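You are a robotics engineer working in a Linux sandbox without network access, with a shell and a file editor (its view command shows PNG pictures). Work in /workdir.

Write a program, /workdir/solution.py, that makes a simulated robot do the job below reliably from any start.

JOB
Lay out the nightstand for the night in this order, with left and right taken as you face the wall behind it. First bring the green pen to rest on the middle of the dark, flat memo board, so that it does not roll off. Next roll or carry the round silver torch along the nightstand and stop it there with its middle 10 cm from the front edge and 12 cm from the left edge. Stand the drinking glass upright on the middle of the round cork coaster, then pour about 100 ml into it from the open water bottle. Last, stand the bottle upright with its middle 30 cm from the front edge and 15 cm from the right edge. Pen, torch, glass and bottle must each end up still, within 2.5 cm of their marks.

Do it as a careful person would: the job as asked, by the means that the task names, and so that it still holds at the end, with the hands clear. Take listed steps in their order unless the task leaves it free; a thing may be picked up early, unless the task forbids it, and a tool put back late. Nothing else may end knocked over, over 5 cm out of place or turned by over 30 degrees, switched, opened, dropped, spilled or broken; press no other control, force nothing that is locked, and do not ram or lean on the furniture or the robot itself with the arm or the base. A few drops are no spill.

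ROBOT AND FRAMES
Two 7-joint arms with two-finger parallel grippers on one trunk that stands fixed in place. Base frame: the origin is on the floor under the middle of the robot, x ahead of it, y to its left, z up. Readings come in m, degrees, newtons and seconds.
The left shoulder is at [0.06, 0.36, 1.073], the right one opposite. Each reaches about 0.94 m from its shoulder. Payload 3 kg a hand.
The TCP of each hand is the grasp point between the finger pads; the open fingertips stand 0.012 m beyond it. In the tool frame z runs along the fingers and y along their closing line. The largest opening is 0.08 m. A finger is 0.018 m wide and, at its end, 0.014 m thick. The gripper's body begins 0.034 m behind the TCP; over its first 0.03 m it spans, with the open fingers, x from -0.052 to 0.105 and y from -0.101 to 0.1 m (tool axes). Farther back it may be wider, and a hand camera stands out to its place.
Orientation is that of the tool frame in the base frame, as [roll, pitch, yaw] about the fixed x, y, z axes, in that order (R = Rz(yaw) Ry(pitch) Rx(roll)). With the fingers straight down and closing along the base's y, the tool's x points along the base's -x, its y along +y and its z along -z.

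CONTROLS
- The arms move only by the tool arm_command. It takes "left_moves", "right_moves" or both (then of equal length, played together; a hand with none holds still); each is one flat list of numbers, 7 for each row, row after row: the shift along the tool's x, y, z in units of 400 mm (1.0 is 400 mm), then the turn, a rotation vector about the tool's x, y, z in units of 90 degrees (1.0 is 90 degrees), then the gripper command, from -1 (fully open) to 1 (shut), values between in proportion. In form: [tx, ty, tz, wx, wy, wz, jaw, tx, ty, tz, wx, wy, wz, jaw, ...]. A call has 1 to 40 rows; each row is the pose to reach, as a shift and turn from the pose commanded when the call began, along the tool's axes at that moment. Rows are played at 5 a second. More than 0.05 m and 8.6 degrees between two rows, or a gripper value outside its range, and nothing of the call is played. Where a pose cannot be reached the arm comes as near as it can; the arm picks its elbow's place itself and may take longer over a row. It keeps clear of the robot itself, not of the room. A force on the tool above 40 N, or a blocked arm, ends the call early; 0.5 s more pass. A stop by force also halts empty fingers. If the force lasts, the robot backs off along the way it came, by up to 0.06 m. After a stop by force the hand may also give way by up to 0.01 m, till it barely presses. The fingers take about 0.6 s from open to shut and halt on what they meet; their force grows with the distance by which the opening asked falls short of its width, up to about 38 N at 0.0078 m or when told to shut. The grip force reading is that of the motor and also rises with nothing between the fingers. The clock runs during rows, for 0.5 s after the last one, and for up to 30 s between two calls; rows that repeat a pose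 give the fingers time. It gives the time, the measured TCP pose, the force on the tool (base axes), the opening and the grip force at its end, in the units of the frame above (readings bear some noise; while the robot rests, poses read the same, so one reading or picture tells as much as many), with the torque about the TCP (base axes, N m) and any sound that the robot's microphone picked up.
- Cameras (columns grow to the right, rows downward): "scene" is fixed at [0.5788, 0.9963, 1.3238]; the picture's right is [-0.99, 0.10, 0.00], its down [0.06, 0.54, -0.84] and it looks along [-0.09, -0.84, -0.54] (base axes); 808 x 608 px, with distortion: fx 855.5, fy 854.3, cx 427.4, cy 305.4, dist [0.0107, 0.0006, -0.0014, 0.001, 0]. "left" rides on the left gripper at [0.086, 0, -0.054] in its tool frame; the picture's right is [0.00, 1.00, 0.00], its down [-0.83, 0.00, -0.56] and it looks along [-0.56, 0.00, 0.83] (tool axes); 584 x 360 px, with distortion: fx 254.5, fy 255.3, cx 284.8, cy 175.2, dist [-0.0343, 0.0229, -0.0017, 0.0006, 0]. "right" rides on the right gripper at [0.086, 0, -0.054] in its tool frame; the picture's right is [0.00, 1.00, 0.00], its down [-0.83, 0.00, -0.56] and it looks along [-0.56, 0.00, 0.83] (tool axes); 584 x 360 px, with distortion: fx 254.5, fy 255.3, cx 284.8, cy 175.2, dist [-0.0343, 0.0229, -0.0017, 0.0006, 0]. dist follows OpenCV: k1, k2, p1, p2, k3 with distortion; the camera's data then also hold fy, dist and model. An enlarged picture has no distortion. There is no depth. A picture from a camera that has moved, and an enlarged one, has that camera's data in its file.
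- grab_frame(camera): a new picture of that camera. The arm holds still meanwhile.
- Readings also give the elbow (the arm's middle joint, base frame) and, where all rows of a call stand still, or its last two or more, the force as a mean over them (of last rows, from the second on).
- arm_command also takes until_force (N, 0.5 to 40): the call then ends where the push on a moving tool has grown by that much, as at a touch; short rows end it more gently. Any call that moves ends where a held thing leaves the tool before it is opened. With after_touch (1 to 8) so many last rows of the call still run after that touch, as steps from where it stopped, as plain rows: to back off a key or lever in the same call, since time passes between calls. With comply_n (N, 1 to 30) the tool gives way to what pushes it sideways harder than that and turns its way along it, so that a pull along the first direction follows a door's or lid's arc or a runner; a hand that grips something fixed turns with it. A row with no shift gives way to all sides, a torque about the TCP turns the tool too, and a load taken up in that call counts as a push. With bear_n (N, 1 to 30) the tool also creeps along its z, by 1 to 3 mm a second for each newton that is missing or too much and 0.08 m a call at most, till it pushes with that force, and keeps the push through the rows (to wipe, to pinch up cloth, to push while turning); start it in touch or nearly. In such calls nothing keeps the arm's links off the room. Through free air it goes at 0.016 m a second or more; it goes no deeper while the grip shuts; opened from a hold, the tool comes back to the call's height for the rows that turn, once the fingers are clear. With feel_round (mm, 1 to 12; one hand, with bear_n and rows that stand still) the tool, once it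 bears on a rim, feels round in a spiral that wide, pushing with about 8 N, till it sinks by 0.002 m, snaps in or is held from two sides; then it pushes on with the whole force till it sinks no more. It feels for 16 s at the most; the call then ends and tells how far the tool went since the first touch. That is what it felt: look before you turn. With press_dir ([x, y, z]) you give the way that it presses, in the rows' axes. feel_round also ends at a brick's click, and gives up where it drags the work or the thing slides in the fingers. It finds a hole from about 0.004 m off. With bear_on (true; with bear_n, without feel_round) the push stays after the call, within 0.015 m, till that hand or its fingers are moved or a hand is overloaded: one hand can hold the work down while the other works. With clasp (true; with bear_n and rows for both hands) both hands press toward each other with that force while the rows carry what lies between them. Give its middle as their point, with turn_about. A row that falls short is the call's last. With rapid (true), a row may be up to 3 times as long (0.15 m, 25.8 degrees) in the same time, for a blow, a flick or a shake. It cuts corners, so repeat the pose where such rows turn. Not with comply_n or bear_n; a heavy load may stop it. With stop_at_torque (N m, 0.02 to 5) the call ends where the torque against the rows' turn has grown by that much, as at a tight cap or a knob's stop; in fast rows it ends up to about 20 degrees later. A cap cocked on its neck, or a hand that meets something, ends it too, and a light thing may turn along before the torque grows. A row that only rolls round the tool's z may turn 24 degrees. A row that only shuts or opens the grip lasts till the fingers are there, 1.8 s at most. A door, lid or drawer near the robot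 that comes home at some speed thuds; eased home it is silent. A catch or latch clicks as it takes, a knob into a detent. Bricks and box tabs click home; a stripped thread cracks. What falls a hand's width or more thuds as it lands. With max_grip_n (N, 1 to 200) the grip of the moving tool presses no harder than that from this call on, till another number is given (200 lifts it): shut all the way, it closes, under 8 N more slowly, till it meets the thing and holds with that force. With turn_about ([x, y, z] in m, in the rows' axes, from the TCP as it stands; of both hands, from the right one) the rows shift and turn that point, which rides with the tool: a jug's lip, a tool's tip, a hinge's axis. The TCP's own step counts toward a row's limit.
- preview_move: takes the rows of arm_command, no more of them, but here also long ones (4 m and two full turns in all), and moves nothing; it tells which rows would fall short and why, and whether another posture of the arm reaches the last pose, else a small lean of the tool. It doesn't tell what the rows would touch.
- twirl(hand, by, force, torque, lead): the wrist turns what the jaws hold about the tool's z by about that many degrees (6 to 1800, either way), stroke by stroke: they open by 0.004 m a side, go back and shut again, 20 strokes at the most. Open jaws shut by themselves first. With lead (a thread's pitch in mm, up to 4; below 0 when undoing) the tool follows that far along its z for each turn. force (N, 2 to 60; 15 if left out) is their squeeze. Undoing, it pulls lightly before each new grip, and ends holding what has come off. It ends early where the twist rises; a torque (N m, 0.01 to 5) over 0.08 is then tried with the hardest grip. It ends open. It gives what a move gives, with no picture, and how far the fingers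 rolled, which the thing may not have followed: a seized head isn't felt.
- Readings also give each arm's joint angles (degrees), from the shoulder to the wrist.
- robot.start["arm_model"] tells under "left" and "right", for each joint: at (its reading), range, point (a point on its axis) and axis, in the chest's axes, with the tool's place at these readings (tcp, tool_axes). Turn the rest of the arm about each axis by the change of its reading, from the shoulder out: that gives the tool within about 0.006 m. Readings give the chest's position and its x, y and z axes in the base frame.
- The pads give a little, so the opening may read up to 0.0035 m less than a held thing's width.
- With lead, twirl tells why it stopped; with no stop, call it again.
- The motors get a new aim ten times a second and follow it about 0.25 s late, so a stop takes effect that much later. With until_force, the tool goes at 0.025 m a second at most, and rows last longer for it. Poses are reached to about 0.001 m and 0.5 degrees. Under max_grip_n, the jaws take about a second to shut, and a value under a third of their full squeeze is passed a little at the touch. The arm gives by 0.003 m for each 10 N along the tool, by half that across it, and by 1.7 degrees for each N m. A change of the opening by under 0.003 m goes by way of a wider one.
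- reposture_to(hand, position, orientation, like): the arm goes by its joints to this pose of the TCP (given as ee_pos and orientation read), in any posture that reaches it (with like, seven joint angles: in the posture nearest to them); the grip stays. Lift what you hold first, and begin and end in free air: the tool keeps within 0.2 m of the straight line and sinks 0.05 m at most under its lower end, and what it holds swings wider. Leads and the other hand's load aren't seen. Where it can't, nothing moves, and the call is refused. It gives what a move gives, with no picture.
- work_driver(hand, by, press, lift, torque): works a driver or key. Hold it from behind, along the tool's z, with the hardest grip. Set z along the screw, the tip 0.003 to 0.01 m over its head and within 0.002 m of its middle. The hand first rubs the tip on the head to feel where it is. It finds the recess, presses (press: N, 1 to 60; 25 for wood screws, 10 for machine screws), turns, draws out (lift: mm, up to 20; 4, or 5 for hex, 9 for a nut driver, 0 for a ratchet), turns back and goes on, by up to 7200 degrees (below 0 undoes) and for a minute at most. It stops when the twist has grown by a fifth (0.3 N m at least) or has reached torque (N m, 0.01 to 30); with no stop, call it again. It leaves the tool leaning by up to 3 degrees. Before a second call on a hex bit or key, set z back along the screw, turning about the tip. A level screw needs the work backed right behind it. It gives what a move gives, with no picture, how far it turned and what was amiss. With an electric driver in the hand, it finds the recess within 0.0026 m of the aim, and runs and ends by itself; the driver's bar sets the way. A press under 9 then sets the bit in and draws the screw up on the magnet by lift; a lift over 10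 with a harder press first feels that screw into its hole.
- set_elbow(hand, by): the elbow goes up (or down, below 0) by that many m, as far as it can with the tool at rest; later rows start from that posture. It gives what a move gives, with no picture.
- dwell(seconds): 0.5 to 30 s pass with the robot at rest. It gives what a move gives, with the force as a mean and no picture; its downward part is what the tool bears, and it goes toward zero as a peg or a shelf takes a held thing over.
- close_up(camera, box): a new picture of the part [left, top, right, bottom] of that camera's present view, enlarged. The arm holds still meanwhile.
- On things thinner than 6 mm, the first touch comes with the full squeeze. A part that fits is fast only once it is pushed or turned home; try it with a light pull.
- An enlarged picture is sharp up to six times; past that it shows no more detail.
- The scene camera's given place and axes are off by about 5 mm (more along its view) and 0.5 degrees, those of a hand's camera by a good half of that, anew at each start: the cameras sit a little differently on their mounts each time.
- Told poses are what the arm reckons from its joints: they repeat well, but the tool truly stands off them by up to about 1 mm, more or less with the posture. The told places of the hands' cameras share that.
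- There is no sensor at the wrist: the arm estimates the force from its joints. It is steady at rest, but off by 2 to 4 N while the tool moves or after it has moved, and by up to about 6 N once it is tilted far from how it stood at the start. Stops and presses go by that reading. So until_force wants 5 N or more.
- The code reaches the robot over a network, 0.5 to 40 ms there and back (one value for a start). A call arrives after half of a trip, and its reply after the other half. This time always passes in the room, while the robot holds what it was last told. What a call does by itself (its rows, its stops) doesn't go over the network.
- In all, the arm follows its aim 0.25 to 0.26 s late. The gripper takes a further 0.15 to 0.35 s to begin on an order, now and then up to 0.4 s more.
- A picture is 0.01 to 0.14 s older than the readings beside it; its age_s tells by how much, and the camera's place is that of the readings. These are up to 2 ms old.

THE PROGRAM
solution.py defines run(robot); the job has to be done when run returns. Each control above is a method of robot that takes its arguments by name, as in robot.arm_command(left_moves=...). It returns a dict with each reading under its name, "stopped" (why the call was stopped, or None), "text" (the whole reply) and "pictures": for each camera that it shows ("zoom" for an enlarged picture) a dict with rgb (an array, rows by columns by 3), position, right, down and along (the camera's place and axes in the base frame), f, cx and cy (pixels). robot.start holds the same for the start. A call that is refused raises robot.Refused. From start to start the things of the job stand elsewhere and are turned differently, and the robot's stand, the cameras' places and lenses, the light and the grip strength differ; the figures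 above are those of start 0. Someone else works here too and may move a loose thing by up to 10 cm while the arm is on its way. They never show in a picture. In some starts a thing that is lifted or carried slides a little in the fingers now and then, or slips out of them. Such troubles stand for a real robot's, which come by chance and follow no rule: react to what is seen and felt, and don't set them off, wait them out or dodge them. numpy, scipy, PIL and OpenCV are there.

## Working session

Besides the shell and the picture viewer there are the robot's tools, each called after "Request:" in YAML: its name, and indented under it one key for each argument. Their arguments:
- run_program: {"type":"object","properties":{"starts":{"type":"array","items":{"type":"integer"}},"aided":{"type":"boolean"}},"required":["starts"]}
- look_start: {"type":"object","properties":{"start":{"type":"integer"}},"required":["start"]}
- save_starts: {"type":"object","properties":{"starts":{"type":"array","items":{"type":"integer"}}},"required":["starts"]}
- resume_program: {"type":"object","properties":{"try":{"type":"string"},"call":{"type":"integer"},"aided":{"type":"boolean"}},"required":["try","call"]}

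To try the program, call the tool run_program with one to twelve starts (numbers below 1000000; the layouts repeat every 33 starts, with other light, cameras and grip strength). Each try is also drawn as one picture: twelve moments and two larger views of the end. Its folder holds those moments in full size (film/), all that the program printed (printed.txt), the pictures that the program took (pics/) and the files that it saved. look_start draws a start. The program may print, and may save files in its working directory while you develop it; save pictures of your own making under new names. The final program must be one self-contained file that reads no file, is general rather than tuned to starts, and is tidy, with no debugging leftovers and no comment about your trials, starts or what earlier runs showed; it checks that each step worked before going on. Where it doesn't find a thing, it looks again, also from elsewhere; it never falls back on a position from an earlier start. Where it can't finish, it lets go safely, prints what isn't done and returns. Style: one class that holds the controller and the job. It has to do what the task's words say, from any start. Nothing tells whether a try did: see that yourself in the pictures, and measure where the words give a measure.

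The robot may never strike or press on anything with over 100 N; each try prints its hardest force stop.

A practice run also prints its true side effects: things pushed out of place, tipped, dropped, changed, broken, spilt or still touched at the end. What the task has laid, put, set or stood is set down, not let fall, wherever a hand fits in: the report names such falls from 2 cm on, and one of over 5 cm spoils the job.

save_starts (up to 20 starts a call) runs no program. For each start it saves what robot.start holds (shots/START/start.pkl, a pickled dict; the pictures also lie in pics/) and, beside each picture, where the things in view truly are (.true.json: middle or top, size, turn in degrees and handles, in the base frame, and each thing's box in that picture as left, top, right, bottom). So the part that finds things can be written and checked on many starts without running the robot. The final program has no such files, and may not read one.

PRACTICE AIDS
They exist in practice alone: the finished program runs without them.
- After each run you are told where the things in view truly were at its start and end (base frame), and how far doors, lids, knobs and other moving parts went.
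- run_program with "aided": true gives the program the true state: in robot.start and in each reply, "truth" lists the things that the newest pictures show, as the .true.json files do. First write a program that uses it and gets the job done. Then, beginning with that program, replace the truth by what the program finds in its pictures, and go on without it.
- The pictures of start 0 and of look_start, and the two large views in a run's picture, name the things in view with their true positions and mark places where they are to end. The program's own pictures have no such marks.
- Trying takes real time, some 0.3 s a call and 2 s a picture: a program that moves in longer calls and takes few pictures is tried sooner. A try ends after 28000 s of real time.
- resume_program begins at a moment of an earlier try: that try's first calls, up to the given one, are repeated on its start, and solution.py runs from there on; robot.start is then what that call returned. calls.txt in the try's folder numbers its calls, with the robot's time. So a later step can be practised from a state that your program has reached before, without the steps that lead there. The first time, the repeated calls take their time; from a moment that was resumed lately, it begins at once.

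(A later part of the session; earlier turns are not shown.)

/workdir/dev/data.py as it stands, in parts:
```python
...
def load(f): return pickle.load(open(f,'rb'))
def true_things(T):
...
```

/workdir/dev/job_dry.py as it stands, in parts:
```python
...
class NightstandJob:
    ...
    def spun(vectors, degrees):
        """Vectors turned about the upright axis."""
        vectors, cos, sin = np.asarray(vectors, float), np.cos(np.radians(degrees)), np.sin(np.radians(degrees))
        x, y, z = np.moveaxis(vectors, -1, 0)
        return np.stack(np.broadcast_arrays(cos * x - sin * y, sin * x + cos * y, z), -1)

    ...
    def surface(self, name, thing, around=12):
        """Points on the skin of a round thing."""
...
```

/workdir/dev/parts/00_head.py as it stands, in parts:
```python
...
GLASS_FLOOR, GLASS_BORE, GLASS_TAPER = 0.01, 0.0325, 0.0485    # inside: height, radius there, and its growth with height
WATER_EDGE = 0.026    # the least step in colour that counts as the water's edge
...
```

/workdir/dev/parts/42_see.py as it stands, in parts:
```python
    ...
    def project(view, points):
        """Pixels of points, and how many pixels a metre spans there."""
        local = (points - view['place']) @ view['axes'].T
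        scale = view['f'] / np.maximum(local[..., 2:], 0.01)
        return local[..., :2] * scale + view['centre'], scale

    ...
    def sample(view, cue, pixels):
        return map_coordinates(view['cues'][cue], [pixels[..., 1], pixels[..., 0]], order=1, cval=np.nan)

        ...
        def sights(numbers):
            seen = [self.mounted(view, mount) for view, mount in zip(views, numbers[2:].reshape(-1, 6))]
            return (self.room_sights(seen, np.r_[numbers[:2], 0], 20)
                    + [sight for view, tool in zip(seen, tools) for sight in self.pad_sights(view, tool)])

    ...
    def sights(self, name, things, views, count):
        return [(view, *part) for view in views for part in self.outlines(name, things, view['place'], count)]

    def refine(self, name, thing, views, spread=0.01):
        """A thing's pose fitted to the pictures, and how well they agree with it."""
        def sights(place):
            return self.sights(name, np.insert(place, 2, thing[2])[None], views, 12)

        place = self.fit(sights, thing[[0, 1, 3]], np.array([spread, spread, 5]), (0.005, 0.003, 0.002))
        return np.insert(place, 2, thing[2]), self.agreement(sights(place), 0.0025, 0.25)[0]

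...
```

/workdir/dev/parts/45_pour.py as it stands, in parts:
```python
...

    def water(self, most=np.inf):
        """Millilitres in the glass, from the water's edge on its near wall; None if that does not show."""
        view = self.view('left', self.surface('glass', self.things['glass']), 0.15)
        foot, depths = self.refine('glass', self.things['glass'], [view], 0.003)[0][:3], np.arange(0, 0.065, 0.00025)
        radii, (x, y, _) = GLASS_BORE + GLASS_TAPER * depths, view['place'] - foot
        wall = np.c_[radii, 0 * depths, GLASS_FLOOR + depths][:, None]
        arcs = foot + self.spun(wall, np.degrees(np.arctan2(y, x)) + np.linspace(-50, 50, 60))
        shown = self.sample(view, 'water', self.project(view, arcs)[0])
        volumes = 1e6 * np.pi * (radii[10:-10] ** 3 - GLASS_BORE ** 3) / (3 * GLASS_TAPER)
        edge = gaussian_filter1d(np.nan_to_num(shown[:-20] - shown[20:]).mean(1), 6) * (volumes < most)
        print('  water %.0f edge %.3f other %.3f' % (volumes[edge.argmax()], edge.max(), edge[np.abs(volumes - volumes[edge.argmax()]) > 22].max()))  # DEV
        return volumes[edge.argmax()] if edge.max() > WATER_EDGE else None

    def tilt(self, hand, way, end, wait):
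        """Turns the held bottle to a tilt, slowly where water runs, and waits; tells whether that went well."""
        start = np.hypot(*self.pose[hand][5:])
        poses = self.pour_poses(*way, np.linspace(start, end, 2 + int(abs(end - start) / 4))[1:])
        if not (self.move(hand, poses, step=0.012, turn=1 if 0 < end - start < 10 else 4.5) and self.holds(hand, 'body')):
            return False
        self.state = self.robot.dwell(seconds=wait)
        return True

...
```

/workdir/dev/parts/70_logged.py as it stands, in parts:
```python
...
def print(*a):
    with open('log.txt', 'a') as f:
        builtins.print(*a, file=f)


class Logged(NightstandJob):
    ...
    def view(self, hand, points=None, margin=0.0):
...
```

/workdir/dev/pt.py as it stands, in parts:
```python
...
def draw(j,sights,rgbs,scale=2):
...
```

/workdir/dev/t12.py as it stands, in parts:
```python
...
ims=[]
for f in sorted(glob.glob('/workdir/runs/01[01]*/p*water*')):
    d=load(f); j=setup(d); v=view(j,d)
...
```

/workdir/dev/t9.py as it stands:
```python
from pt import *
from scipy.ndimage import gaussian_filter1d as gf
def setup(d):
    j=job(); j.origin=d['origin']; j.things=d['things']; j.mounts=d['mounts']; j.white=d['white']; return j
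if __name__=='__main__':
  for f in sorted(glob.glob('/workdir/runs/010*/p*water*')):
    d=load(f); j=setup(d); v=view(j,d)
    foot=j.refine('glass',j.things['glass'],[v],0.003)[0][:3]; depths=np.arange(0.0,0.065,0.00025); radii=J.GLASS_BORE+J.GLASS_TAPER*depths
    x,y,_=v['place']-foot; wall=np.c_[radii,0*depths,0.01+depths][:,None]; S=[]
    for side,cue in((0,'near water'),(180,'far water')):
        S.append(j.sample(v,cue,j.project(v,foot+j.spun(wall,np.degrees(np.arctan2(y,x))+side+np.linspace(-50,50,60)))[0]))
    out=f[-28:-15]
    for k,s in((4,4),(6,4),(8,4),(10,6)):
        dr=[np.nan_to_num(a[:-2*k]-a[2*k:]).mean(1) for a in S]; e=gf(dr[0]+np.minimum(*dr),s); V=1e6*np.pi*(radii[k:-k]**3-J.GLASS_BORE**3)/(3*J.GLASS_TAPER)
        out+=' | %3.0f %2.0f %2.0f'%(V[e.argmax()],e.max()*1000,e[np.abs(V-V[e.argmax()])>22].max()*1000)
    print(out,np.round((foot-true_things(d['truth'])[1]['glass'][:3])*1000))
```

Request:
run_program:
  starts: [225,233,255,257,262,245,256]
  aided: true

```text
start 225: the program ran to its end; ended at 273 s after 147 calls; force stops 0; side effects: none; picture: runs/018_start225/film.png
truly, at the start (base frame, m): pen middle [0.556, 0.186, 0.555], turned -90.0 degrees; memo board middle [0.59, -0.15, 0.554], turned 0.0 degrees; torch middle [0.491, -0.115, 0.572], turned -90.0 degrees; nightstand top top [0.64, 0.026, 0.55], turned -90.0 degrees; tumbler middle [0.805, -0.071, 0.596], turned -27.0 degrees; coaster middle [0.64, 0.01, 0.553], turned -90.0 degrees; water bottle middle [0.799, 0.037, 0.637], turned -50.0 degrees; do-not-disturb switch middle [0.842, 0.196, 0.823], turned to -3.5 degrees (shut -4.0, open 4.0); make-up-room switch middle [0.842, 0.162, 0.823], turned to -3.5 degrees (shut -4.0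, open 4.0); left lamp switch middle [0.842, 0.11, 0.823], turned to -3.5 degrees (shut -4.0, open 4.0); right lamp switch middle [0.842, 0.076, 0.823], turned to -3.5 degrees (shut -4.0, open 4.0); telephone handset middle [0.732, 0.211, 0.602], turned -90.0 degrees; telephone redial key middle [0.656, 0.161, 0.581], slid to -0.0 (shut 0.0, open 0.002); telephone key star middle [0.678, 0.164, 0.583], slid to -0.0 (shut 0.0, open 0.002); handset cord middle [0.661, 0.273, 0.557]; telephone key 7 middle [0.696, 0.164, 0.585], slid to -0.0 (shut 0.0, open 0.002)
truly, at the end (base frame, m): pen middle [0.588, -0.152, 0.562], turned -75.0 degrees; memo board middle [0.59, -0.15, 0.554], turned 0.0 degrees; torch middle [0.538, 0.181, 0.572], turned -61.0 degrees; nightstand top top [0.64, 0.026, 0.55], turned -90.0 degrees; tumbler middle [0.639, 0.015, 0.602], turned -56.0 degrees; coaster middle [0.64, 0.01, 0.553], turned -90.0 degrees; water bottle middle [0.741, -0.102, 0.637], turned -41.0 degrees; do-not-disturb switch middle [0.842, 0.196, 0.823], turned to -3.5 degrees (shut -4.0, open 4.0); make-up-room switch middle [0.842, 0.162, 0.823], turned to -3.5 degrees (shut -4.0, open 4.0); left lamp switch middle [0.842, 0.11, 0.823], turned to -3.5 degrees (shut -4.0, open 4.0); right lamp switch middle [0.842, 0.076, 0.823], turned to -3.5 degrees (shut -4.0, open 4.0); tote bag middle [0.535, -0.588, 0.724]; master switch middle [0.842, 0.007, 0.823], turned to 3.5 degrees (shut -4.0, open 4.0); left pillow middle [0.734, 0.608, 0.721]
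truly, parts that move: do-not-disturb switch turns from -4 (shut) to 4 (open) degrees: -3.5 at the start, -3.5 to -3.5 on the way, -3.5 at the end; make-up-room switch turns from -4 (shut) to 4 (open) degrees: -3.5 at the start, -3.5 to -3.5 on the way, -3.5 at the end; left lamp switch turns from -4 (shut) to 4 (open) degrees: -3.5 at the start, -3.5 to -3.5 on the way, -3.5 at the end; right lamp switch turns from -4 (shut) to 4 (open) degrees: -3.5 at the start, -3.5 to -3.5 on the way, -3.5 at the end; telephone redial key slides from 0 (shut) to 2 (open) mm: -0 at the start, -0 to -0 on the way, -0 at the end; telephone key star slides from 0 (shut) to 2 (open) mm: -0 at the start, -0 to -0 on the way, -0 at the end; telephone key 7 slides from 0 (shut) to 2 (open) mm: -0 at the start, -0 to -0 on the way, -0 at the end; master switch turns from -4 (shut) to 4 (open) degrees: 3.5 at the start, 3.5 to 3.5 on the way, 3.5 at the end

start 233: the program ran to its end; ended at 243 s after 137 calls; force stops 0; side effects: none; picture: runs/018_start233/film.png
truly, at the start (base frame, m): pen middle [0.558, 0.208, 0.555], turned -90.0 degrees; memo board middle [0.553, -0.149, 0.554], turned -77.0 degrees; torch middle [0.471, 0.073, 0.572], turned -90.0 degrees; nightstand top top [0.64, 0.027, 0.55], turned -90.0 degrees; tumbler middle [0.706, -0.127, 0.596], turned 93.0 degrees; coaster middle [0.616, -0.007, 0.553], turned 88.0 degrees; water bottle middle [0.807, -0.036, 0.637], turned 14.0 degrees; make-up-room switch middle [0.842, 0.162, 0.823], turned to -3.5 degrees (shut -4.0, open 4.0); do-not-disturb switch middle [0.842, 0.196, 0.823], turned to -3.5 degrees (shut -4.0, open 4.0); master switch middle [0.842, 0.007, 0.823], turned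 to 3.5 degrees (shut -4.0, open 4.0); left lamp switch middle [0.842, 0.11, 0.823], turned to -3.5 degrees (shut -4.0, open 4.0); right lamp switch middle [0.842, 0.076, 0.823], turned to -3.5 degrees (shut -4.0, open 4.0); tote bag middle [0.536, -0.588, 0.724]; near pillow middle [0.763, -0.543, 0.695]; lid middle [0.81, -0.17, 0.557], turned -90.0 degrees; telephone redial key middle [0.656, 0.161, 0.581], slid to -0.0 (shut 0.0, open 0.002)
truly, at the end (base frame, m): pen middle [0.55, -0.149, 0.562], turned -152.0 degrees; memo board middle [0.553, -0.149, 0.554], turned -77.0 degrees; torch middle [0.539, 0.182, 0.572], turned -60.0 degrees; nightstand top top [0.64, 0.027, 0.55], turned -90.0 degrees; tumbler middle [0.621, -0.003, 0.602], turned 77.0 degrees; coaster middle [0.616, -0.007, 0.553], turned 88.0 degrees; water bottle middle [0.742, -0.099, 0.637], turned 11.0 degrees; do-not-disturb switch middle [0.842, 0.196, 0.823], turned to -3.5 degrees (shut -4.0, open 4.0); make-up-room switch middle [0.842, 0.162, 0.823], turned to -3.5 degrees (shut -4.0, open 4.0); left lamp switch middle [0.842, 0.11, 0.823], turned to -3.5 degrees (shut -4.0, open 4.0); tote bag middle [0.536, -0.588, 0.724]; right lamp switch middle [0.842, 0.076, 0.823], turned to -3.5 degrees (shut -4.0, open 4.0); master switch middle [0.842, 0.007, 0.823], turned to 3.5 degrees (shut -4.0, open 4.0); left pillow middle [0.734, 0.608, 0.721]
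truly, parts that move: make-up-room switch turns from -4 (shut) to 4 (open) degrees: -3.5 at the start, -3.5 to -3.5 on the way, -3.5 at the end; do-not-disturb switch turns from -4 (shut) to 4 (open) degrees: -3.5 at the start, -3.5 to -3.5 on the way, -3.5 at the end; master switch turns from -4 (shut) to 4 (open) degrees: 3.5 at the start, 3.5 to 3.5 on the way, 3.5 at the end; left lamp switch turns from -4 (shut) to 4 (open) degrees: -3.5 at the start, -3.5 to -3.5 on the way, -3.5 at the end; right lamp switch turns from -4 (shut) to 4 (open) degrees: -3.5 at the start, -3.5 to -3.5 on the way, -3.5 at the end; telephone redial key slides from 0 (shut) to 2 (open) mm: -0 at the start, -0 to -0 on the way, -0 at the end; telephone speaker key slides from 0 (shut) to 2 (open) mm: -0 at the start, -0 to -0 on the way, -0 at the end; telephone key 0 slides from 0 (shut) to 2 (open) mm: -0 at the start, -0 to -0 on the way, -0 at the end

start 255: the program ran to its end; ended at 238 s after 126 calls; force stops 0; side effects: none; picture: runs/018_start255/film.png
truly, at the start (base frame, m): pen middle [0.603, 0.145, 0.555], turned -90.0 degrees; memo board middle [0.59, -0.2, 0.554], turned 0.0 degrees; torch middle [0.471, -0.155, 0.572], turned -90.0 degrees; nightstand top top [0.64, -0.023, 0.55], turned -90.0 degrees; tumbler middle [0.75, -0.11, 0.596], turned 172.0 degrees; coaster middle [0.64, -0.04, 0.553], turned -90.0 degrees; water bottle middle [0.786, -0.006, 0.637], turned -95.0 degrees; make-up-room switch middle [0.842, 0.112, 0.823], turned to -3.5 degrees (shut -4.0, open 4.0); do-not-disturb switch middle [0.842, 0.146, 0.823], turned to -3.5 degrees (shut -4.0, open 4.0); left lamp switch middle [0.842, 0.06, 0.823], turned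 to -3.5 degrees (shut -4.0, open 4.0); telephone redial key middle [0.656, 0.111, 0.581], slid to -0.0 (shut 0.0, open 0.002); right lamp switch middle [0.842, 0.026, 0.823], turned to -3.5 degrees (shut -4.0, open 4.0); telephone speaker key middle [0.656, 0.074, 0.581], slid to -0.0 (shut 0.0, open 0.002); telephone key star middle [0.678, 0.114, 0.583], slid to -0.0 (shut 0.0, open 0.002); telephone key 0 middle [0.678, 0.096, 0.583], slid to -0.0 (shut 0.0, open 0.002); telephone key hash middle [0.678, 0.077, 0.583], slid to -0.0 (shut 0.0, open 0.002)
truly, at the end (base frame, m): pen middle [0.588, -0.2, 0.562], turned -135.0 degrees; memo board middle [0.59, -0.2, 0.554], turned 0.0 degrees; torch middle [0.539, 0.132, 0.572], turned -60.0 degrees; nightstand top top [0.64, -0.023, 0.55], turned -90.0 degrees; tumbler middle [0.639, -0.04, 0.602], turned -170.0 degrees; coaster middle [0.64, -0.04, 0.553], turned -90.0 degrees; water bottle middle [0.74, -0.15, 0.637], turned -95.0 degrees; do-not-disturb switch middle [0.842, 0.146, 0.823], turned to -3.5 degrees (shut -4.0, open 4.0); make-up-room switch middle [0.842, 0.112, 0.823], turned to -3.5 degrees (shut -4.0, open 4.0); left lamp switch middle [0.842, 0.06, 0.823], turned to -3.5 degrees (shut -4.0, open 4.0); right lamp switch middle [0.842, 0.026, 0.823], turned to -3.5 degrees (shut -4.0, open 4.0); tote bag middle [0.536, -0.638, 0.724]; master switch middle [0.842, -0.043, 0.823], turned to 3.5 degrees (shut -4.0, open 4.0); left pillow middle [0.734, 0.558, 0.721]
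truly, parts that move: make-up-room switch turns from -4 (shut) to 4 (open) degrees: -3.5 at the start, -3.5 to -3.5 on the way, -3.5 at the end; do-not-disturb switch turns from -4 (shut) to 4 (open) degrees: -3.5 at the start, -3.5 to -3.5 on the way, -3.5 at the end; left lamp switch turns from -4 (shut) to 4 (open) degrees: -3.5 at the start, -3.5 to -3.5 on the way, -3.5 at the end; telephone redial key slides from 0 (shut) to 2 (open) mm: -0 at the start, -0 to -0 on the way, -0 at the end; right lamp switch turns from -4 (shut) to 4 (open) degrees: -3.5 at the start, -3.5 to -3.5 on the way, -3.5 at the end; telephone speaker key slides from 0 (shut) to 2 (open) mm: -0 at the start, -0 to -0 on the way, -0 at the end; telephone key star slides from 0 (shut) to 2 (open) mm: -0 at the start, -0 to -0 on the way, -0 at the end; telephone key 0 slides from 0 (shut) to 2 (open) mm: -0 at the start, -0 to -0 on the way, -0 at the end

start 257: the program ran to its end; ended at 258 s after 140 calls; force stops 0; side effects: none; picture: runs/018_start257/film.png
truly, at the start (base frame, m): pen middle [0.512, 0.225, 0.555], turned -90.0 degrees; memo board middle [0.54, -0.15, 0.554], turned 0.0 degrees; torch middle [0.429, 0.128, 0.572], turned -90.0 degrees; nightstand top top [0.59, 0.027, 0.55], turned -90.0 degrees; tumbler middle [0.68, -0.141, 0.596], turned -13.0 degrees; coaster middle [0.601, 0.009, 0.553], turned -96.0 degrees; water bottle middle [0.75, 0.018, 0.637], turned 52.0 degrees; do-not-disturb switch middle [0.792, 0.196, 0.823], turned to -3.5 degrees (shut -4.0, open 4.0); make-up-room switch middle [0.792, 0.162, 0.823], turned to -3.5 degrees (shut -4.0, open 4.0); left lamp switch middle [0.792, 0.11, 0.823], turned to -3.5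 degrees (shut -4.0, open 4.0); right lamp switch middle [0.792, 0.076, 0.823], turned to -3.5 degrees (shut -4.0, open 4.0); master switch middle [0.792, 0.007, 0.823], turned to 3.5 degrees (shut -4.0, open 4.0); telephone handset middle [0.681, 0.211, 0.602], turned -90.0 degrees; lid middle [0.76, -0.17, 0.557], turned -90.0 degrees; telephone key star middle [0.628, 0.164, 0.583], slid to -0.0 (shut 0.0, open 0.002); telephone key 7 middle [0.646, 0.164, 0.585], slid to -0.0 (shut 0.0, open 0.002)
truly, at the end (base frame, m): pen middle [0.539, -0.149, 0.562], turned -120.0 degrees; memo board middle [0.54, -0.151, 0.554], turned 0.0 degrees; torch middle [0.489, 0.182, 0.572], turned -60.0 degrees; nightstand top top [0.59, 0.027, 0.55], turned -90.0 degrees; tumbler middle [0.599, 0.007, 0.602], turned -1.0 degrees; coaster middle [0.602, 0.009, 0.553], turned -96.0 degrees; water bottle middle [0.69, -0.099, 0.637], turned 53.0 degrees; do-not-disturb switch middle [0.792, 0.196, 0.823], turned to -3.5 degrees (shut -4.0, open 4.0); make-up-room switch middle [0.792, 0.162, 0.823], turned to -3.5 degrees (shut -4.0, open 4.0); left lamp switch middle [0.792, 0.11, 0.823], turned to -3.5 degrees (shut -4.0, open 4.0); right lamp switch middle [0.792, 0.076, 0.823], turned to -3.5 degrees (shut -4.0, open 4.0); tote bag middle [0.486, -0.588, 0.724]; master switch middle [0.792, 0.007, 0.823], turned to 3.5 degrees (shut -4.0, open 4.0); left pillow middle [0.684, 0.608, 0.721]
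truly, parts that move: do-not-disturb switch turns from -4 (shut) to 4 (open) degrees: -3.5 at the start, -3.5 to -3.5 on the way, -3.5 at the end; make-up-room switch turns from -4 (shut) to 4 (open) degrees: -3.5 at the start, -3.5 to -3.5 on the way, -3.5 at the end; left lamp switch turns from -4 (shut) to 4 (open) degrees: -3.5 at the start, -3.5 to -3.5 on the way, -3.5 at the end; right lamp switch turns from -4 (shut) to 4 (open) degrees: -3.5 at the start, -3.5 to -3.5 on the way, -3.5 at the end; master switch turns from -4 (shut) to 4 (open) degrees: 3.5 at the start, 3.5 to 3.5 on the way, 3.5 at the end; telephone key star slides from 0 (shut) to 2 (open) mm: -0 at the start, -0 to -0 on the way, -0 at the end; telephone key 7 slides from 0 (shut) to 2 (open) mm: -0 at the start, -0 to -0 on the way, -0 at the end; telephone redial key slides from 0 (shut) to 2 (open) mm: -0 at the start, -0 to -0 on the way, -0 at the end

start 262: the program ran to its end; ended at 263 s after 139 calls; force stops 0; side effects: none; picture: runs/018_start262/film.png
truly, at the start (base frame, m): pen middle [0.541, 0.233, 0.555], turned -90.0 degrees; memo board middle [0.54, -0.15, 0.554], turned 0.0 degrees; torch middle [0.422, 0.035, 0.572], turned -90.0 degrees; nightstand top top [0.59, 0.027, 0.55], turned -90.0 degrees; tumbler middle [0.654, -0.102, 0.596], turned 91.0 degrees; coaster middle [0.59, 0.01, 0.553], turned -90.0 degrees; water bottle middle [0.748, 0.035, 0.637], turned 158.0 degrees; master switch middle [0.792, 0.007, 0.823], turned to 3.5 degrees (shut -4.0, open 4.0); do-not-disturb switch middle [0.792, 0.196, 0.823], turned to -3.5 degrees (shut -4.0, open 4.0); make-up-room switch middle [0.792, 0.162, 0.823], turned to -3.5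 degrees (shut -4.0, open 4.0); left lamp switch middle [0.792, 0.11, 0.823], turned to -3.5 degrees (shut -4.0, open 4.0); right lamp switch middle [0.792, 0.076, 0.823], turned to -3.5 degrees (shut -4.0, open 4.0); telephone redial key middle [0.606, 0.161, 0.581], slid to -0.0 (shut 0.0, open 0.002); telephone handset middle [0.681, 0.211, 0.602], turned -90.0 degrees; telephone key star middle [0.628, 0.164, 0.583], slid to -0.0 (shut 0.0, open 0.002); telephone key 0 middle [0.628, 0.146, 0.583], slid to -0.0 (shut 0.0, open 0.002)
truly, at the end (base frame, m): pen middle [0.538, -0.15, 0.562], turned -120.0 degrees; memo board middle [0.541, -0.151, 0.554], turned 0.0 degrees; torch middle [0.487, 0.181, 0.572], turned -60.0 degrees; nightstand top top [0.59, 0.027, 0.55], turned -90.0 degrees; tumbler middle [0.586, 0.012, 0.602], turned 87.0 degrees; coaster middle [0.59, 0.01, 0.553], turned -90.0 degrees; water bottle middle [0.689, -0.099, 0.637], turned 154.0 degrees; do-not-disturb switch middle [0.792, 0.196, 0.823], turned to -3.5 degrees (shut -4.0, open 4.0); make-up-room switch middle [0.792, 0.162, 0.823], turned to -3.5 degrees (shut -4.0, open 4.0); left lamp switch middle [0.792, 0.11, 0.823], turned to -3.5 degrees (shut -4.0, open 4.0); tote bag middle [0.486, -0.588, 0.724]; right lamp switch middle [0.792, 0.076, 0.823], turned to -3.5 degrees (shut -4.0, open 4.0); master switch middle [0.792, 0.007, 0.823], turned to 3.5 degrees (shut -4.0, open 4.0); left pillow middle [0.684, 0.608, 0.721]
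truly, parts that move: master switch turns from -4 (shut) to 4 (open) degrees: 3.5 at the start, 3.5 to 3.5 on the way, 3.5 at the end; do-not-disturb switch turns from -4 (shut) to 4 (open) degrees: -3.5 at the start, -3.5 to -3.5 on the way, -3.5 at the end; make-up-room switch turns from -4 (shut) to 4 (open) degrees: -3.5 at the start, -3.5 to -3.5 on the way, -3.5 at the end; left lamp switch turns from -4 (shut) to 4 (open) degrees: -3.5 at the start, -3.5 to -3.5 on the way, -3.5 at the end; right lamp switch turns from -4 (shut) to 4 (open) degrees: -3.5 at the start, -3.5 to -3.5 on the way, -3.5 at the end; telephone redial key slides from 0 (shut) to 2 (open) mm: -0 at the start, -0 to -0 on the way, -0 at the end; telephone key star slides from 0 (shut) to 2 (open) mm: -0 at the start, -0 to -0 on the way, -0 at the end; telephone key 0 slides from 0 (shut) to 2 (open) mm: -0 at the start, -0 to -0 on the way, -0 at the end

start 245: the program ran to its end; ended at 271 s after 148 calls; force stops 0; side effects: none; picture: runs/018_start245/film.png
truly, at the start (base frame, m): pen middle [0.48, 0.235, 0.555], turned -90.0 degrees; memo board middle [0.59, -0.1, 0.554], turned 0.0 degrees; torch middle [0.47, 0.024, 0.572], turned -90.0 degrees; nightstand top top [0.64, 0.077, 0.55], turned -90.0 degrees; tumbler middle [0.8, -0.027, 0.596], turned -5.0 degrees; coaster middle [0.582, 0.063, 0.553], turned 15.0 degrees; water bottle middle [0.778, 0.064, 0.637], turned 83.0 degrees; near pillow middle [0.763, -0.493, 0.695]; make-up-room switch middle [0.842, 0.212, 0.823], turned to -3.5 degrees (shut -4.0, open 4.0); tote bag middle [0.536, -0.538, 0.724]; do-not-disturb switch middle [0.842, 0.246, 0.823], turned to -3.5 degrees (shut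 -4.0, open 4.0); left lamp switch middle [0.842, 0.16, 0.823], turned to -3.5 degrees (shut -4.0, open 4.0); right lamp switch middle [0.842, 0.126, 0.823], turned to -3.5 degrees (shut -4.0, open 4.0); master switch middle [0.842, 0.057, 0.823], turned to 3.5 degrees (shut -4.0, open 4.0); telephone redial key middle [0.656, 0.211, 0.581], slid to -0.0 (shut 0.0, open 0.002); telephone speaker key middle [0.656, 0.174, 0.581], slid to -0.0 (shut 0.0, open 0.002)
truly, at the end (base frame, m): pen middle [0.59, -0.101, 0.562], turned -90.0 degrees; memo board middle [0.59, -0.1, 0.554], turned 0.0 degrees; torch middle [0.541, 0.23, 0.572], turned -61.0 degrees; nightstand top top [0.64, 0.077, 0.55], turned -90.0 degrees; tumbler middle [0.582, 0.068, 0.602], turned -18.0 degrees; coaster middle [0.582, 0.063, 0.553], turned 15.0 degrees; water bottle middle [0.738, -0.05, 0.637], turned 30.0 degrees; do-not-disturb switch middle [0.842, 0.246, 0.823], turned to -3.5 degrees (shut -4.0, open 4.0); make-up-room switch middle [0.842, 0.212, 0.823], turned to -3.5 degrees (shut -4.0, open 4.0); left lamp switch middle [0.842, 0.16, 0.823], turned to -3.5 degrees (shut -4.0, open 4.0); right lamp switch middle [0.842, 0.126, 0.823], turned to -3.5 degrees (shut -4.0, open 4.0); tote bag middle [0.536, -0.538, 0.724]; master switch middle [0.842, 0.057, 0.823], turned to 3.5 degrees (shut -4.0, open 4.0); left pillow middle [0.734, 0.658, 0.721]
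truly, parts that move: make-up-room switch turns from -4 (shut) to 4 (open) degrees: -3.5 at the start, -3.5 to -3.5 on the way, -3.5 at the end; do-not-disturb switch turns from -4 (shut) to 4 (open) degrees: -3.5 at the start, -3.5 to -3.5 on the way, -3.5 at the end; left lamp switch turns from -4 (shut) to 4 (open) degrees: -3.5 at the start, -3.5 to -3.5 on the way, -3.5 at the end; right lamp switch turns from -4 (shut) to 4 (open) degrees: -3.5 at the start, -3.5 to -3.5 on the way, -3.5 at the end; master switch turns from -4 (shut) to 4 (open) degrees: 3.5 at the start, 3.5 to 3.5 on the way, 3.5 at the end; telephone redial key slides from 0 (shut) to 2 (open) mm: -0 at the start, -0 to -0 on the way, -0 at the end; telephone speaker key slides from 0 (shut) to 2 (open) mm: -0 at the start, -0 to -0 on the way, -0 at the end; telephone key star slides from 0 (shut) to 2 (open) mm: -0 at the start, -0 to -0 on the way, -0 at the end

start 256: the program ran to its end; ended at 352 s after 186 calls; force stops 0; side effects: none; picture: runs/018_start256/film.png
truly, at the start (base frame, m): pen middle [0.425, 0.173, 0.555], turned -90.0 degrees; memo board middle [0.54, -0.15, 0.554], turned 0.0 degrees; torch middle [0.42, -0.153, 0.572], turned -90.0 degrees; nightstand top top [0.59, 0.026, 0.55], turned -90.0 degrees; tumbler middle [0.743, -0.008, 0.596], turned -178.0 degrees; coaster middle [0.444, 0.012, 0.553], turned -95.0 degrees; water bottle middle [0.77, -0.095, 0.637], turned 179.0 degrees; do-not-disturb switch middle [0.792, 0.196, 0.823], turned to -3.5 degrees (shut -4.0, open 4.0); make-up-room switch middle [0.792, 0.162, 0.823], turned to -3.5 degrees (shut -4.0, open 4.0); telephone redial key middle [0.606, 0.161, 0.581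], slid to -0.0 (shut 0.0, open 0.002); left lamp switch middle [0.792, 0.11, 0.823], turned to -3.5 degrees (shut -4.0, open 4.0); telephone handset middle [0.682, 0.211, 0.602], turned -90.0 degrees; telephone key star middle [0.628, 0.164, 0.583], slid to -0.0 (shut 0.0, open 0.002); master switch middle [0.792, 0.007, 0.823], turned to 3.5 degrees (shut -4.0, open 4.0); telephone key 0 middle [0.628, 0.145, 0.583], slid to -0.0 (shut 0.0, open 0.002); telephone key 7 middle [0.646, 0.164, 0.585], slid to -0.0 (shut 0.0, open 0.002)
truly, at the end (base frame, m): pen middle [0.534, -0.15, 0.562], turned -90.0 degrees; memo board middle [0.54, -0.15, 0.554], turned 0.0 degrees; torch middle [0.488, 0.182, 0.572], turned -61.0 degrees; nightstand top top [0.59, 0.026, 0.55], turned -90.0 degrees; tumbler middle [0.444, 0.009, 0.602], turned -165.0 degrees; coaster middle [0.444, 0.012, 0.553], turned -95.0 degrees; water bottle middle [0.688, -0.1, 0.637], turned -180.0 degrees; do-not-disturb switch middle [0.792, 0.196, 0.823], turned to -3.5 degrees (shut -4.0, open 4.0); make-up-room switch middle [0.792, 0.162, 0.823], turned to -3.5 degrees (shut -4.0, open 4.0); left lamp switch middle [0.792, 0.11, 0.823], turned to -3.5 degrees (shut -4.0, open 4.0); right lamp switch middle [0.792, 0.076, 0.823], turned to -3.5 degrees (shut -4.0, open 4.0); tote bag middle [0.485, -0.588, 0.724]; master switch middle [0.792, 0.007, 0.823], turned to 3.5 degrees (shut -4.0, open 4.0); left pillow middle [0.684, 0.608, 0.721]
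truly, parts that move: do-not-disturb switch turns from -4 (shut) to 4 (open) degrees: -3.5 at the start, -3.5 to -3.5 on the way, -3.5 at the end; make-up-room switch turns from -4 (shut) to 4 (open) degrees: -3.5 at the start, -3.5 to -3.5 on the way, -3.5 at the end; telephone redial key slides from 0 (shut) to 2 (open) mm: -0 at the start, -0 to -0 on the way, -0 at the end; left lamp switch turns from -4 (shut) to 4 (open) degrees: -3.5 at the start, -3.5 to -3.5 on the way, -3.5 at the end; telephone key star slides from 0 (shut) to 2 (open) mm: -0 at the start, -0 to -0 on the way, -0 at the end; master switch turns from -4 (shut) to 4 (open) degrees: 3.5 at the start, 3.5 to 3.5 on the way, 3.5 at the end; telephone key 0 slides from 0 (shut) to 2 (open) mm: -0 at the start, -0 to -0 on the way, -0 at the end; telephone key 7 slides from 0 (shut) to 2 (open) mm: -0 at the start, -0 to -0 on the way, -0 at the end
```

```bash
cd /workdir/dev; grep -h "^  low" ../runs/018*/log.txt | sort -k2,2 -k3,3n | awk '{printf "%s ", $2==p?$3:"\n"$2" "$3; p=$2}'; echo; python3 lg.py 018_start256 | cut -c1-330; python3 lg.py 018 | grep -o "{MOVED[^}]*}\|^##.*\|STOP<[^>]*>\|{Done[^}]*}" | tr '\n' ' '
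```

```text
bottle -13 -2 -2 -1 -1 -1 0 0 0 0 1 
glass -5 -2 -1 -1 -1 -1 0 
pen -4 -3 -1 -1 0 0 0 
torch -1 0 0 0 0 0 1 
## 018_start256
 cal0.61 cal0.61 {origin [-1.4, 0.6]}
t=5 pen L1 N(pen 3,1,0 q98) L0 s98 s89 T
t=31 pen L1 N(pen 3,2,0 q98) L0 s98 s88 s73 g9.0 c6 ih[0,-2,8] N(boa 0,1,0 q53) low-1 T e2/9.0 [pen 2,0,-1 q46 #19]
t=71 torch R2 N(tor -1,-3,0 q86) R1 s86 s83 s73 g29.1 c8 ih[20,-1,-4] low0 T e2/29.1 [pen 1,0,-2 q51 #26]
t=112 glass R2 N(gla 0,1,0 q93) R1 s91 s86 s84 g4.6 c10 ih[17,35,35] N(coa 0,0,0 q72) low-1 T e1/4.5 RP [pen 0,-1,-1 q49 #34]
t=153 pour Rneckn/bottle-aside18 N(bot 1,-1,0 q99) Rneck/bottle-aside18 s99 s39 s62 g29.8 c18 ih[-71,-1,18] low-2 T e2/29.1 [pen 1,0,-2 q49 #41]
t=195 pour Rbody3 N(bot 1,0,0 q99) Rbody1 s99 s82 s87 g55.5 c14 P[198,65]g09e15v20 ih[-10,0,6] N(gla -2,25,0 q44* #46) c12 low0 T e2/55.5 [pen 0,0,-1 q47 #49]
t=246 pour Rbody3 N(bot 2,-1,0 q99) Rbody1 s99 s84 s86 g55.5 c14 P[198,65]g09e15v20 ih[-10,0,7] N(gla -2,24,0 q42* #54) w42/45/0@71.0 w54/49/9@75.0 w82/41/13@79.0 w99/39/7@80.7 w87/56/11 RP c13 low-1 T e2/55.4 [pen 0,0,-1 q45 #62]
t=352 END {Done; the glass holds about 87 ml.} {END t 352 cpu 79}
## 018_start225 {Done; the glass holds about 97 ml.} ## 018_start233 {MOVED pen [-0.033, -0.074, 0.0, 0.0] tilt 0} {MOVED pen [-0.002, -0.005, 0.0, 0.0] tilt 0} {Done; the glass holds about 96 ml.} ## 018_start245 {Done; the glass holds about 101 ml.} ## 018_start255 {Done; the glass holds about 100 ml.} ## 018_start256 {Done; the glass holds about 87 ml.} ## 018_start257 {MOVED pen [-0.022, 0.002, 0.0, -18.0] tilt 36} {MOVED torch [0.02, -0.053, 0.0, 3.0] tilt 0} {Done; the glass holds about 102 ml.} ## 018_start262 {MOVED pen [-0.018, 0.008, 0.0, -44.0] tilt 56} {Done; the glass holds about 98 ml.} 
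```

```bash
cd /workdir/dev; grep -n "stop\|MOVED" ../runs/018_start256/log.txt | head -3 | cut -c1-160; cat > t28.py <<'E'
from t16 import *
run=sys.argv[1]; ims=[]
for n in map(int,sys.argv[2:]):
    d=load(glob.glob(f'/workdir/runs/{run}*/p{n:03d}_*')[0]); j=setup(d); v=view(j,d); T=true_things(d['truth'])[1]['glass']
    t,q=j.refine('glass',j.things['glass'],[v],0.003); print(n,d['tag'],(t-T)[:3]*1000,q,d['pose']['left'])
    ims.append(cv2.resize(draw(j,j.sights('glass',T[None],[v],12),{v['hand']:d['pic']['rgb']},1)[0],(540,340)))
if len(ims)%2: ims.append(ims[0]*0)
cv2.imwrite('m1.png',np.vstack([np.hstack(ims[k:k+2]) for k in range(0,len(ims),2)])[...,::-1])
E
python3 t28.py 018_start256 54 55 58 59
```

```text
16:  stop left stopped in row 6 (left hand): TOUCH [ 0.0002  0.0008 -0.    ] [3.2, -2.4, 1.4]
37:  stop left stopped in row 8 (left hand): TOUCH [ 0.0011 -0.      0.0048] [1.3, -1.4, 3.5]
57:  stop right stopped in row 13 (right hand): TOUCH [ 0.0003 -0.0005  0.0048] [0.8, 0.6, -2.6]
54 near_glass [-1.3  3.3  1.7] 0.2770860443512599 [  0.4   0.3   0.8 -82.1   0.    0.    0. ]
55 water [-0.7  9.   1.7] 0.2789621750513713 [  0.4   0.3   0.8 -82.1   0.    0.    0. ]
58 water [-0.7  6.6  1.7] 0.26227155576149624 [  0.4   0.3   0.8 -82.1   0.    0.    0. ]
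59 water [-0.7  2.4  1.7] 0.2867962370316188 [  0.4   0.3   0.8 -82.1   0.    0.    0. ]
```

View /workdir/dev/m1.png

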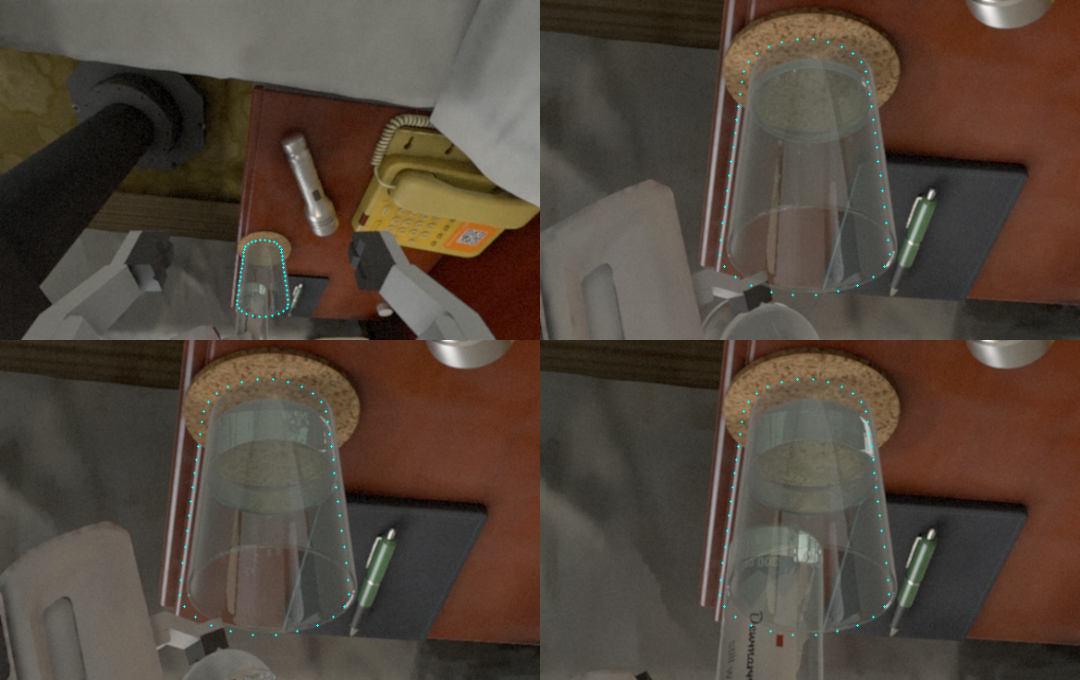

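```bash
cd /workdir/dev; cat > t29.py <<'E'
from t16 import *
import matplotlib; matplotlib.use('Agg'); import matplotlib.pyplot as plt
fig,ax=plt.subplots(3,2,figsize=(12,9))
for run in sorted(glob.glob('/workdir/runs/01[78]_*')):
    fs=sorted(glob.glob(run+'/p*water*'))
    for row,f in enumerate((fs[0],fs[1],fs[-1])):
        d=load(f); j=setup(d); v=view(j,d); foot=j.things['glass'][:3]; depths=np.arange(-0.02,0.06,0.00025)
        radii=J.GLASS_BORE+J.GLASS_TAPER*depths; x,y,_=v['place']-foot; wall=np.c_[radii,0*depths,J.GLASS_FLOOR+depths][:,None]
        px=j.project(v,foot+j.spun(wall,np.degrees(np.arctan2(y,x))+np.linspace(-50,50,60)))[0]
        s=np.nanmean(j.sample(v,'water',px),1); ax[row,0].plot(depths*1000,s,lw=2.5 if '256' in run else 0.7)
        s=np.nanmean(j.sample(v,'grey',px),1); ax[row,1].plot(depths*1000,s,lw=2.5 if '256' in run else 0.7)
plt.tight_layout(); plt.savefig('m1.png',dpi=80)
E
python3 t29.py
```

```text
Traceback (most recent call last):
  File "/workdir/dev/t29.py", line 2, in <module>
    import matplotlib; matplotlib.use('Agg'); import matplotlib.pyplot as plt
    ^^^^^^^^^^^^^^^^^
ModuleNotFoundError: No module named 'matplotlib'
```

View /workdir/dev/m1.png

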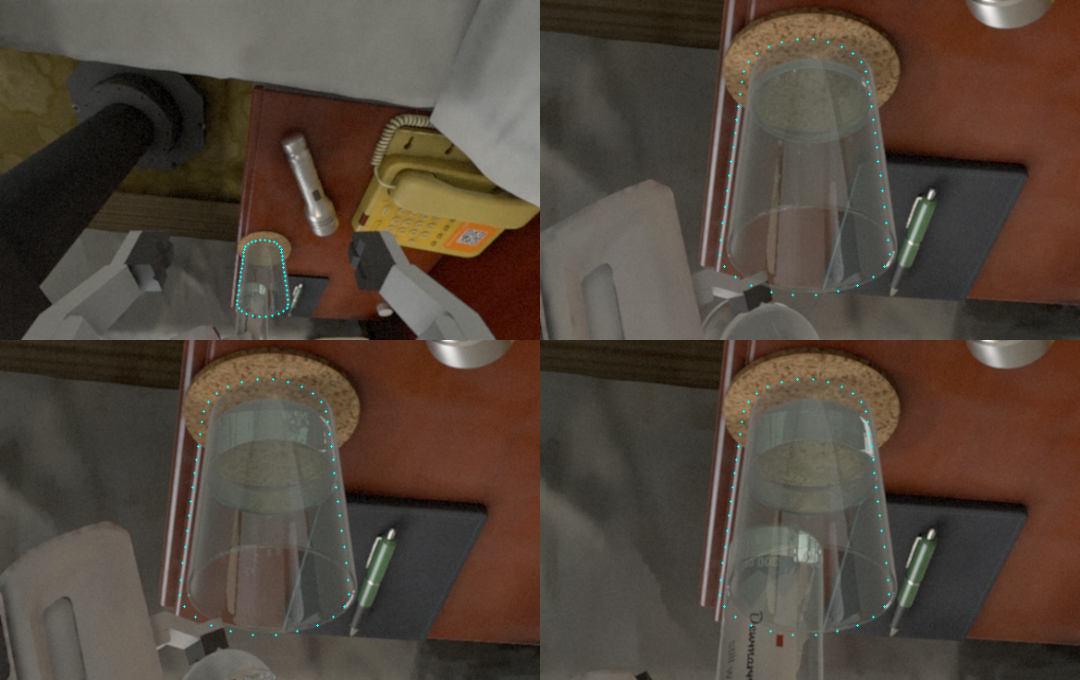

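```bash
cd /workdir/dev; cat > t29.py <<'E'
from t16 import *
im=np.full((780,1100,3),255,np.uint8); rng=np.random.default_rng(1)
for c in(0,1):
    for mm in range(-20,61,10): cv2.line(im,(c*550+int((mm+20)*6.8),0),(c*550+int((mm+20)*6.8),780),(220,220,220) if mm else (120,120,120))
for run in sorted(glob.glob('/workdir/runs/01[78]_*')):
    fs=sorted(glob.glob(run+'/p*water*')); col=(0,0,255) if '256' in run else tuple(rng.integers(0,200,3).tolist())
    for row,f in enumerate((fs[0],fs[1],fs[-1])):
        d=load(f); j=setup(d); v=view(j,d); foot=j.things['glass'][:3]; depths=np.arange(-0.02,0.06,0.00025)
        radii=J.GLASS_BORE+J.GLASS_TAPER*depths; x,y,_=v['place']-foot; wall=np.c_[radii,0*depths,J.GLASS_FLOOR+depths][:,None]
        px=j.project(v,foot+j.spun(wall,np.degrees(np.arctan2(y,x))+np.linspace(-50,50,60)))[0]
        s=np.nanmean(j.sample(v,'water',px),1); g=np.nanmean(j.sample(v,'cork',px),1)
        for c,Y in enumerate(((1.1-s)*480,240-g*120)):
            cv2.polylines(im,[np.c_[c*550+(depths*1000+20)*6.8,row*260+np.nan_to_num(Y)].astype(np.int32)],False,col,2 if '256' in run else 1)
cv2.imwrite('m1.png',im)
E
python3 t29.py
```

```text
(no output)
```

View /workdir/dev/m1.png

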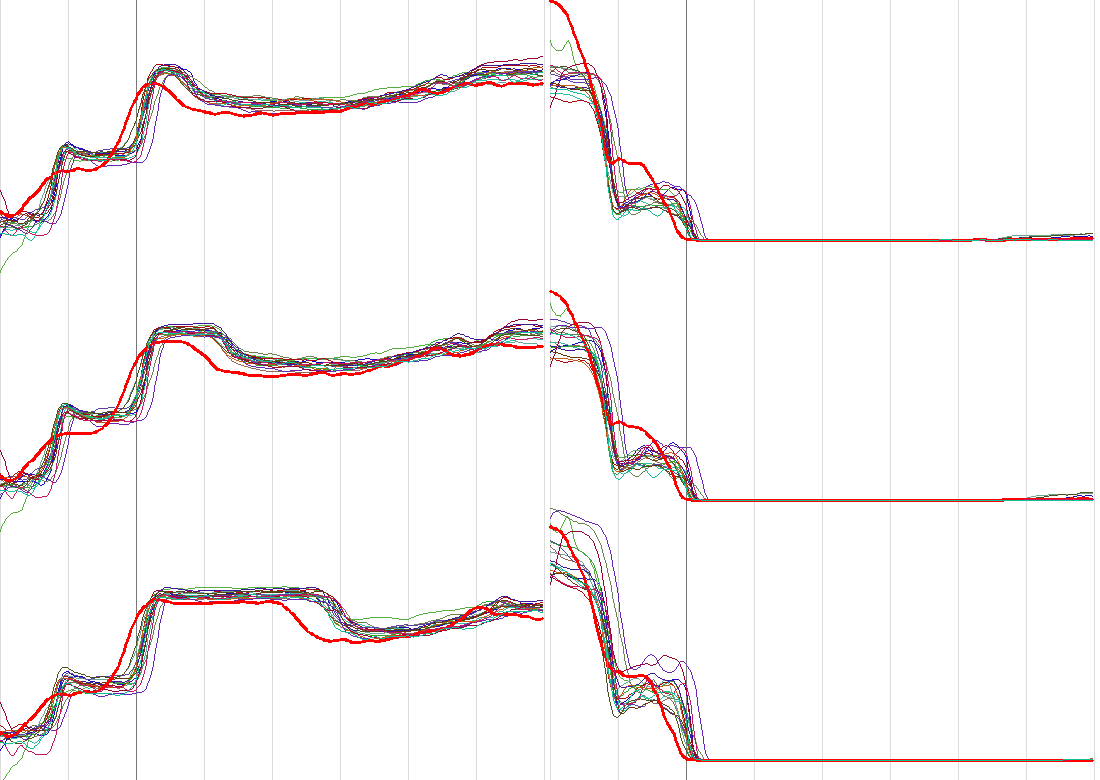

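```bash
cd /workdir/dev; python3 - <<'E'
p='parts/45_pour.py'; s=open(p).read()
a=s.index("    def water("); b=s.index("    def tilt(")
s=s[:a]+'''    def water(self, most=np.inf):
        """Millilitres in the glass, from the height of the band that they make on its near wall; None if none shows."""
        view = self.view('left', self.surface('glass', self.things['glass']), 0.15)
        foot, depths = self.things['glass'][:3], np.arange(-0.009, 0.065, 0.00025)
        x, y, _ = view['place'] - foot
        wall = np.c_[GLASS_BORE + GLASS_TAPER * depths, 0 * depths, GLASS_FLOOR + depths][:, None]
        arcs = foot + self.spun(wall, np.degrees(np.arctan2(y, x)) + np.linspace(-50, 50, 60))
        shown = self.sample(view, 'water', self.project(view, arcs)[0])
        depths, edge = depths[10:-10], gaussian_filter1d(np.nan_to_num(shown[:-20] - shown[20:]).mean(1), 6)
        radii = GLASS_BORE + GLASS_TAPER * (depths - depths[edge[depths < 0.008].argmin()])
        volumes = 1e6 * np.pi * (radii ** 3 - GLASS_BORE ** 3) / (3 * GLASS_TAPER)
        edge *= (volumes > 0) & (volumes < most)
        print('  water %.0f edge %.3f other %.3f' % (volumes[edge.argmax()], edge.max(), edge[np.abs(volumes - volumes[edge.argmax()]) > 22].max()))  # DEV
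        return volumes[edge.argmax()] if edge.max() > WATER_EDGE else None

'''+s[b:]
open(p,'w').write(s)
E
cat > t30.py <<'E'
from t16 import *
J.print=lambda *a:None
for run in sorted(glob.glob('/workdir/runs/01[678]_*')):
    o=[]
    for f in sorted(glob.glob(run+'/p*water*')):
        d=load(f); j=setup(d); v=view(j,d); j.view=lambda *a:v; w=j.water(); o.append('%s@%.1f'%(w and round(w),np.hypot(*d['pose']['right'][5:])))
    print(run[-12:],*o,'| was',[l.split()[1] for l in open(run+'/log.txt') if l.startswith('  water')][-1:])
E
python3 t30.py
```

```text
016_start165 23@66.0 37@70.0 82@74.0 105@75.9 92@0.0 | was ['94']
016_start166 23@66.0 42@70.0 71@74.0 111@76.3 98@0.0 | was ['104']
016_start169 26@66.0 42@70.0 86@74.0 87@75.4 95@76.3 94@0.0 | was ['98']
016_start170 22@66.0 39@70.0 83@74.0 103@76.0 91@0.0 | was ['91']
016_start171 23@66.0 42@70.0 84@74.0 105@75.8 91@0.0 | was ['93']
016_start174 24@66.0 38@70.0 80@74.0 107@76.2 92@0.0 | was ['96']
016_start180 23@66.0 46@70.0 83@74.0 105@76.0 93@0.0 | was ['93']
016_start183 | was []
017_start208 24@65.0 40@69.0 70@73.0 104@75.7 104@0.0 | was ['105']
017_start214 26@65.0 42@69.0 79@73.0 102@74.9 100@0.0 | was ['100']
017_start215 23@65.0 41@69.0 73@73.0 97@75.3 96@0.0 | was ['98']
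017_start216 24@65.0 44@69.0 80@73.0 99@74.8 99@0.0 | was ['100']
017_start217 27@65.0 44@69.0 76@73.0 99@75.2 97@0.0 | was ['98']
017_start218 26@65.0 41@69.0 74@73.0 98@75.5 95@0.0 | was ['100']
017_start220 23@65.0 42@69.0 72@73.0 103@75.6 102@0.0 | was ['104']
017_start225 24@65.0 41@69.0 68@73.0 98@76.0 97@0.0 | was ['99']
017_start227 23@65.0 42@69.0 72@73.0 95@75.6 97@76.0 95@0.0 | was ['96']
017_start228 24@65.0 44@69.0 77@73.0 99@75.0 96@0.0 | was ['99']
017_start230 24@65.0 41@69.0 71@73.0 100@75.4 98@0.0 | was ['100']
018_start225 23@65.0 39@69.0 74@73.0 97@75.5 96@0.0 | was ['97']
018_start233 22@65.0 41@69.0 66@73.0 97@76.0 93@0.0 | was ['96']
018_start245 23@65.0 41@69.0 75@73.0 106@75.2 100@0.0 | was ['101']
018_start255 24@65.0 41@69.0 70@73.0 99@75.6 98@0.0 | was ['100']
018_start256 27@65.0 39@69.0 71@73.0 89@74.7 88@0.0 | was ['87']
018_start257 24@65.0 39@69.0 70@73.0 100@75.6 100@0.0 | was ['102']
018_start262 26@65.0 44@69.0 76@73.0 99@75.2 95@0.0 | was ['98']
```

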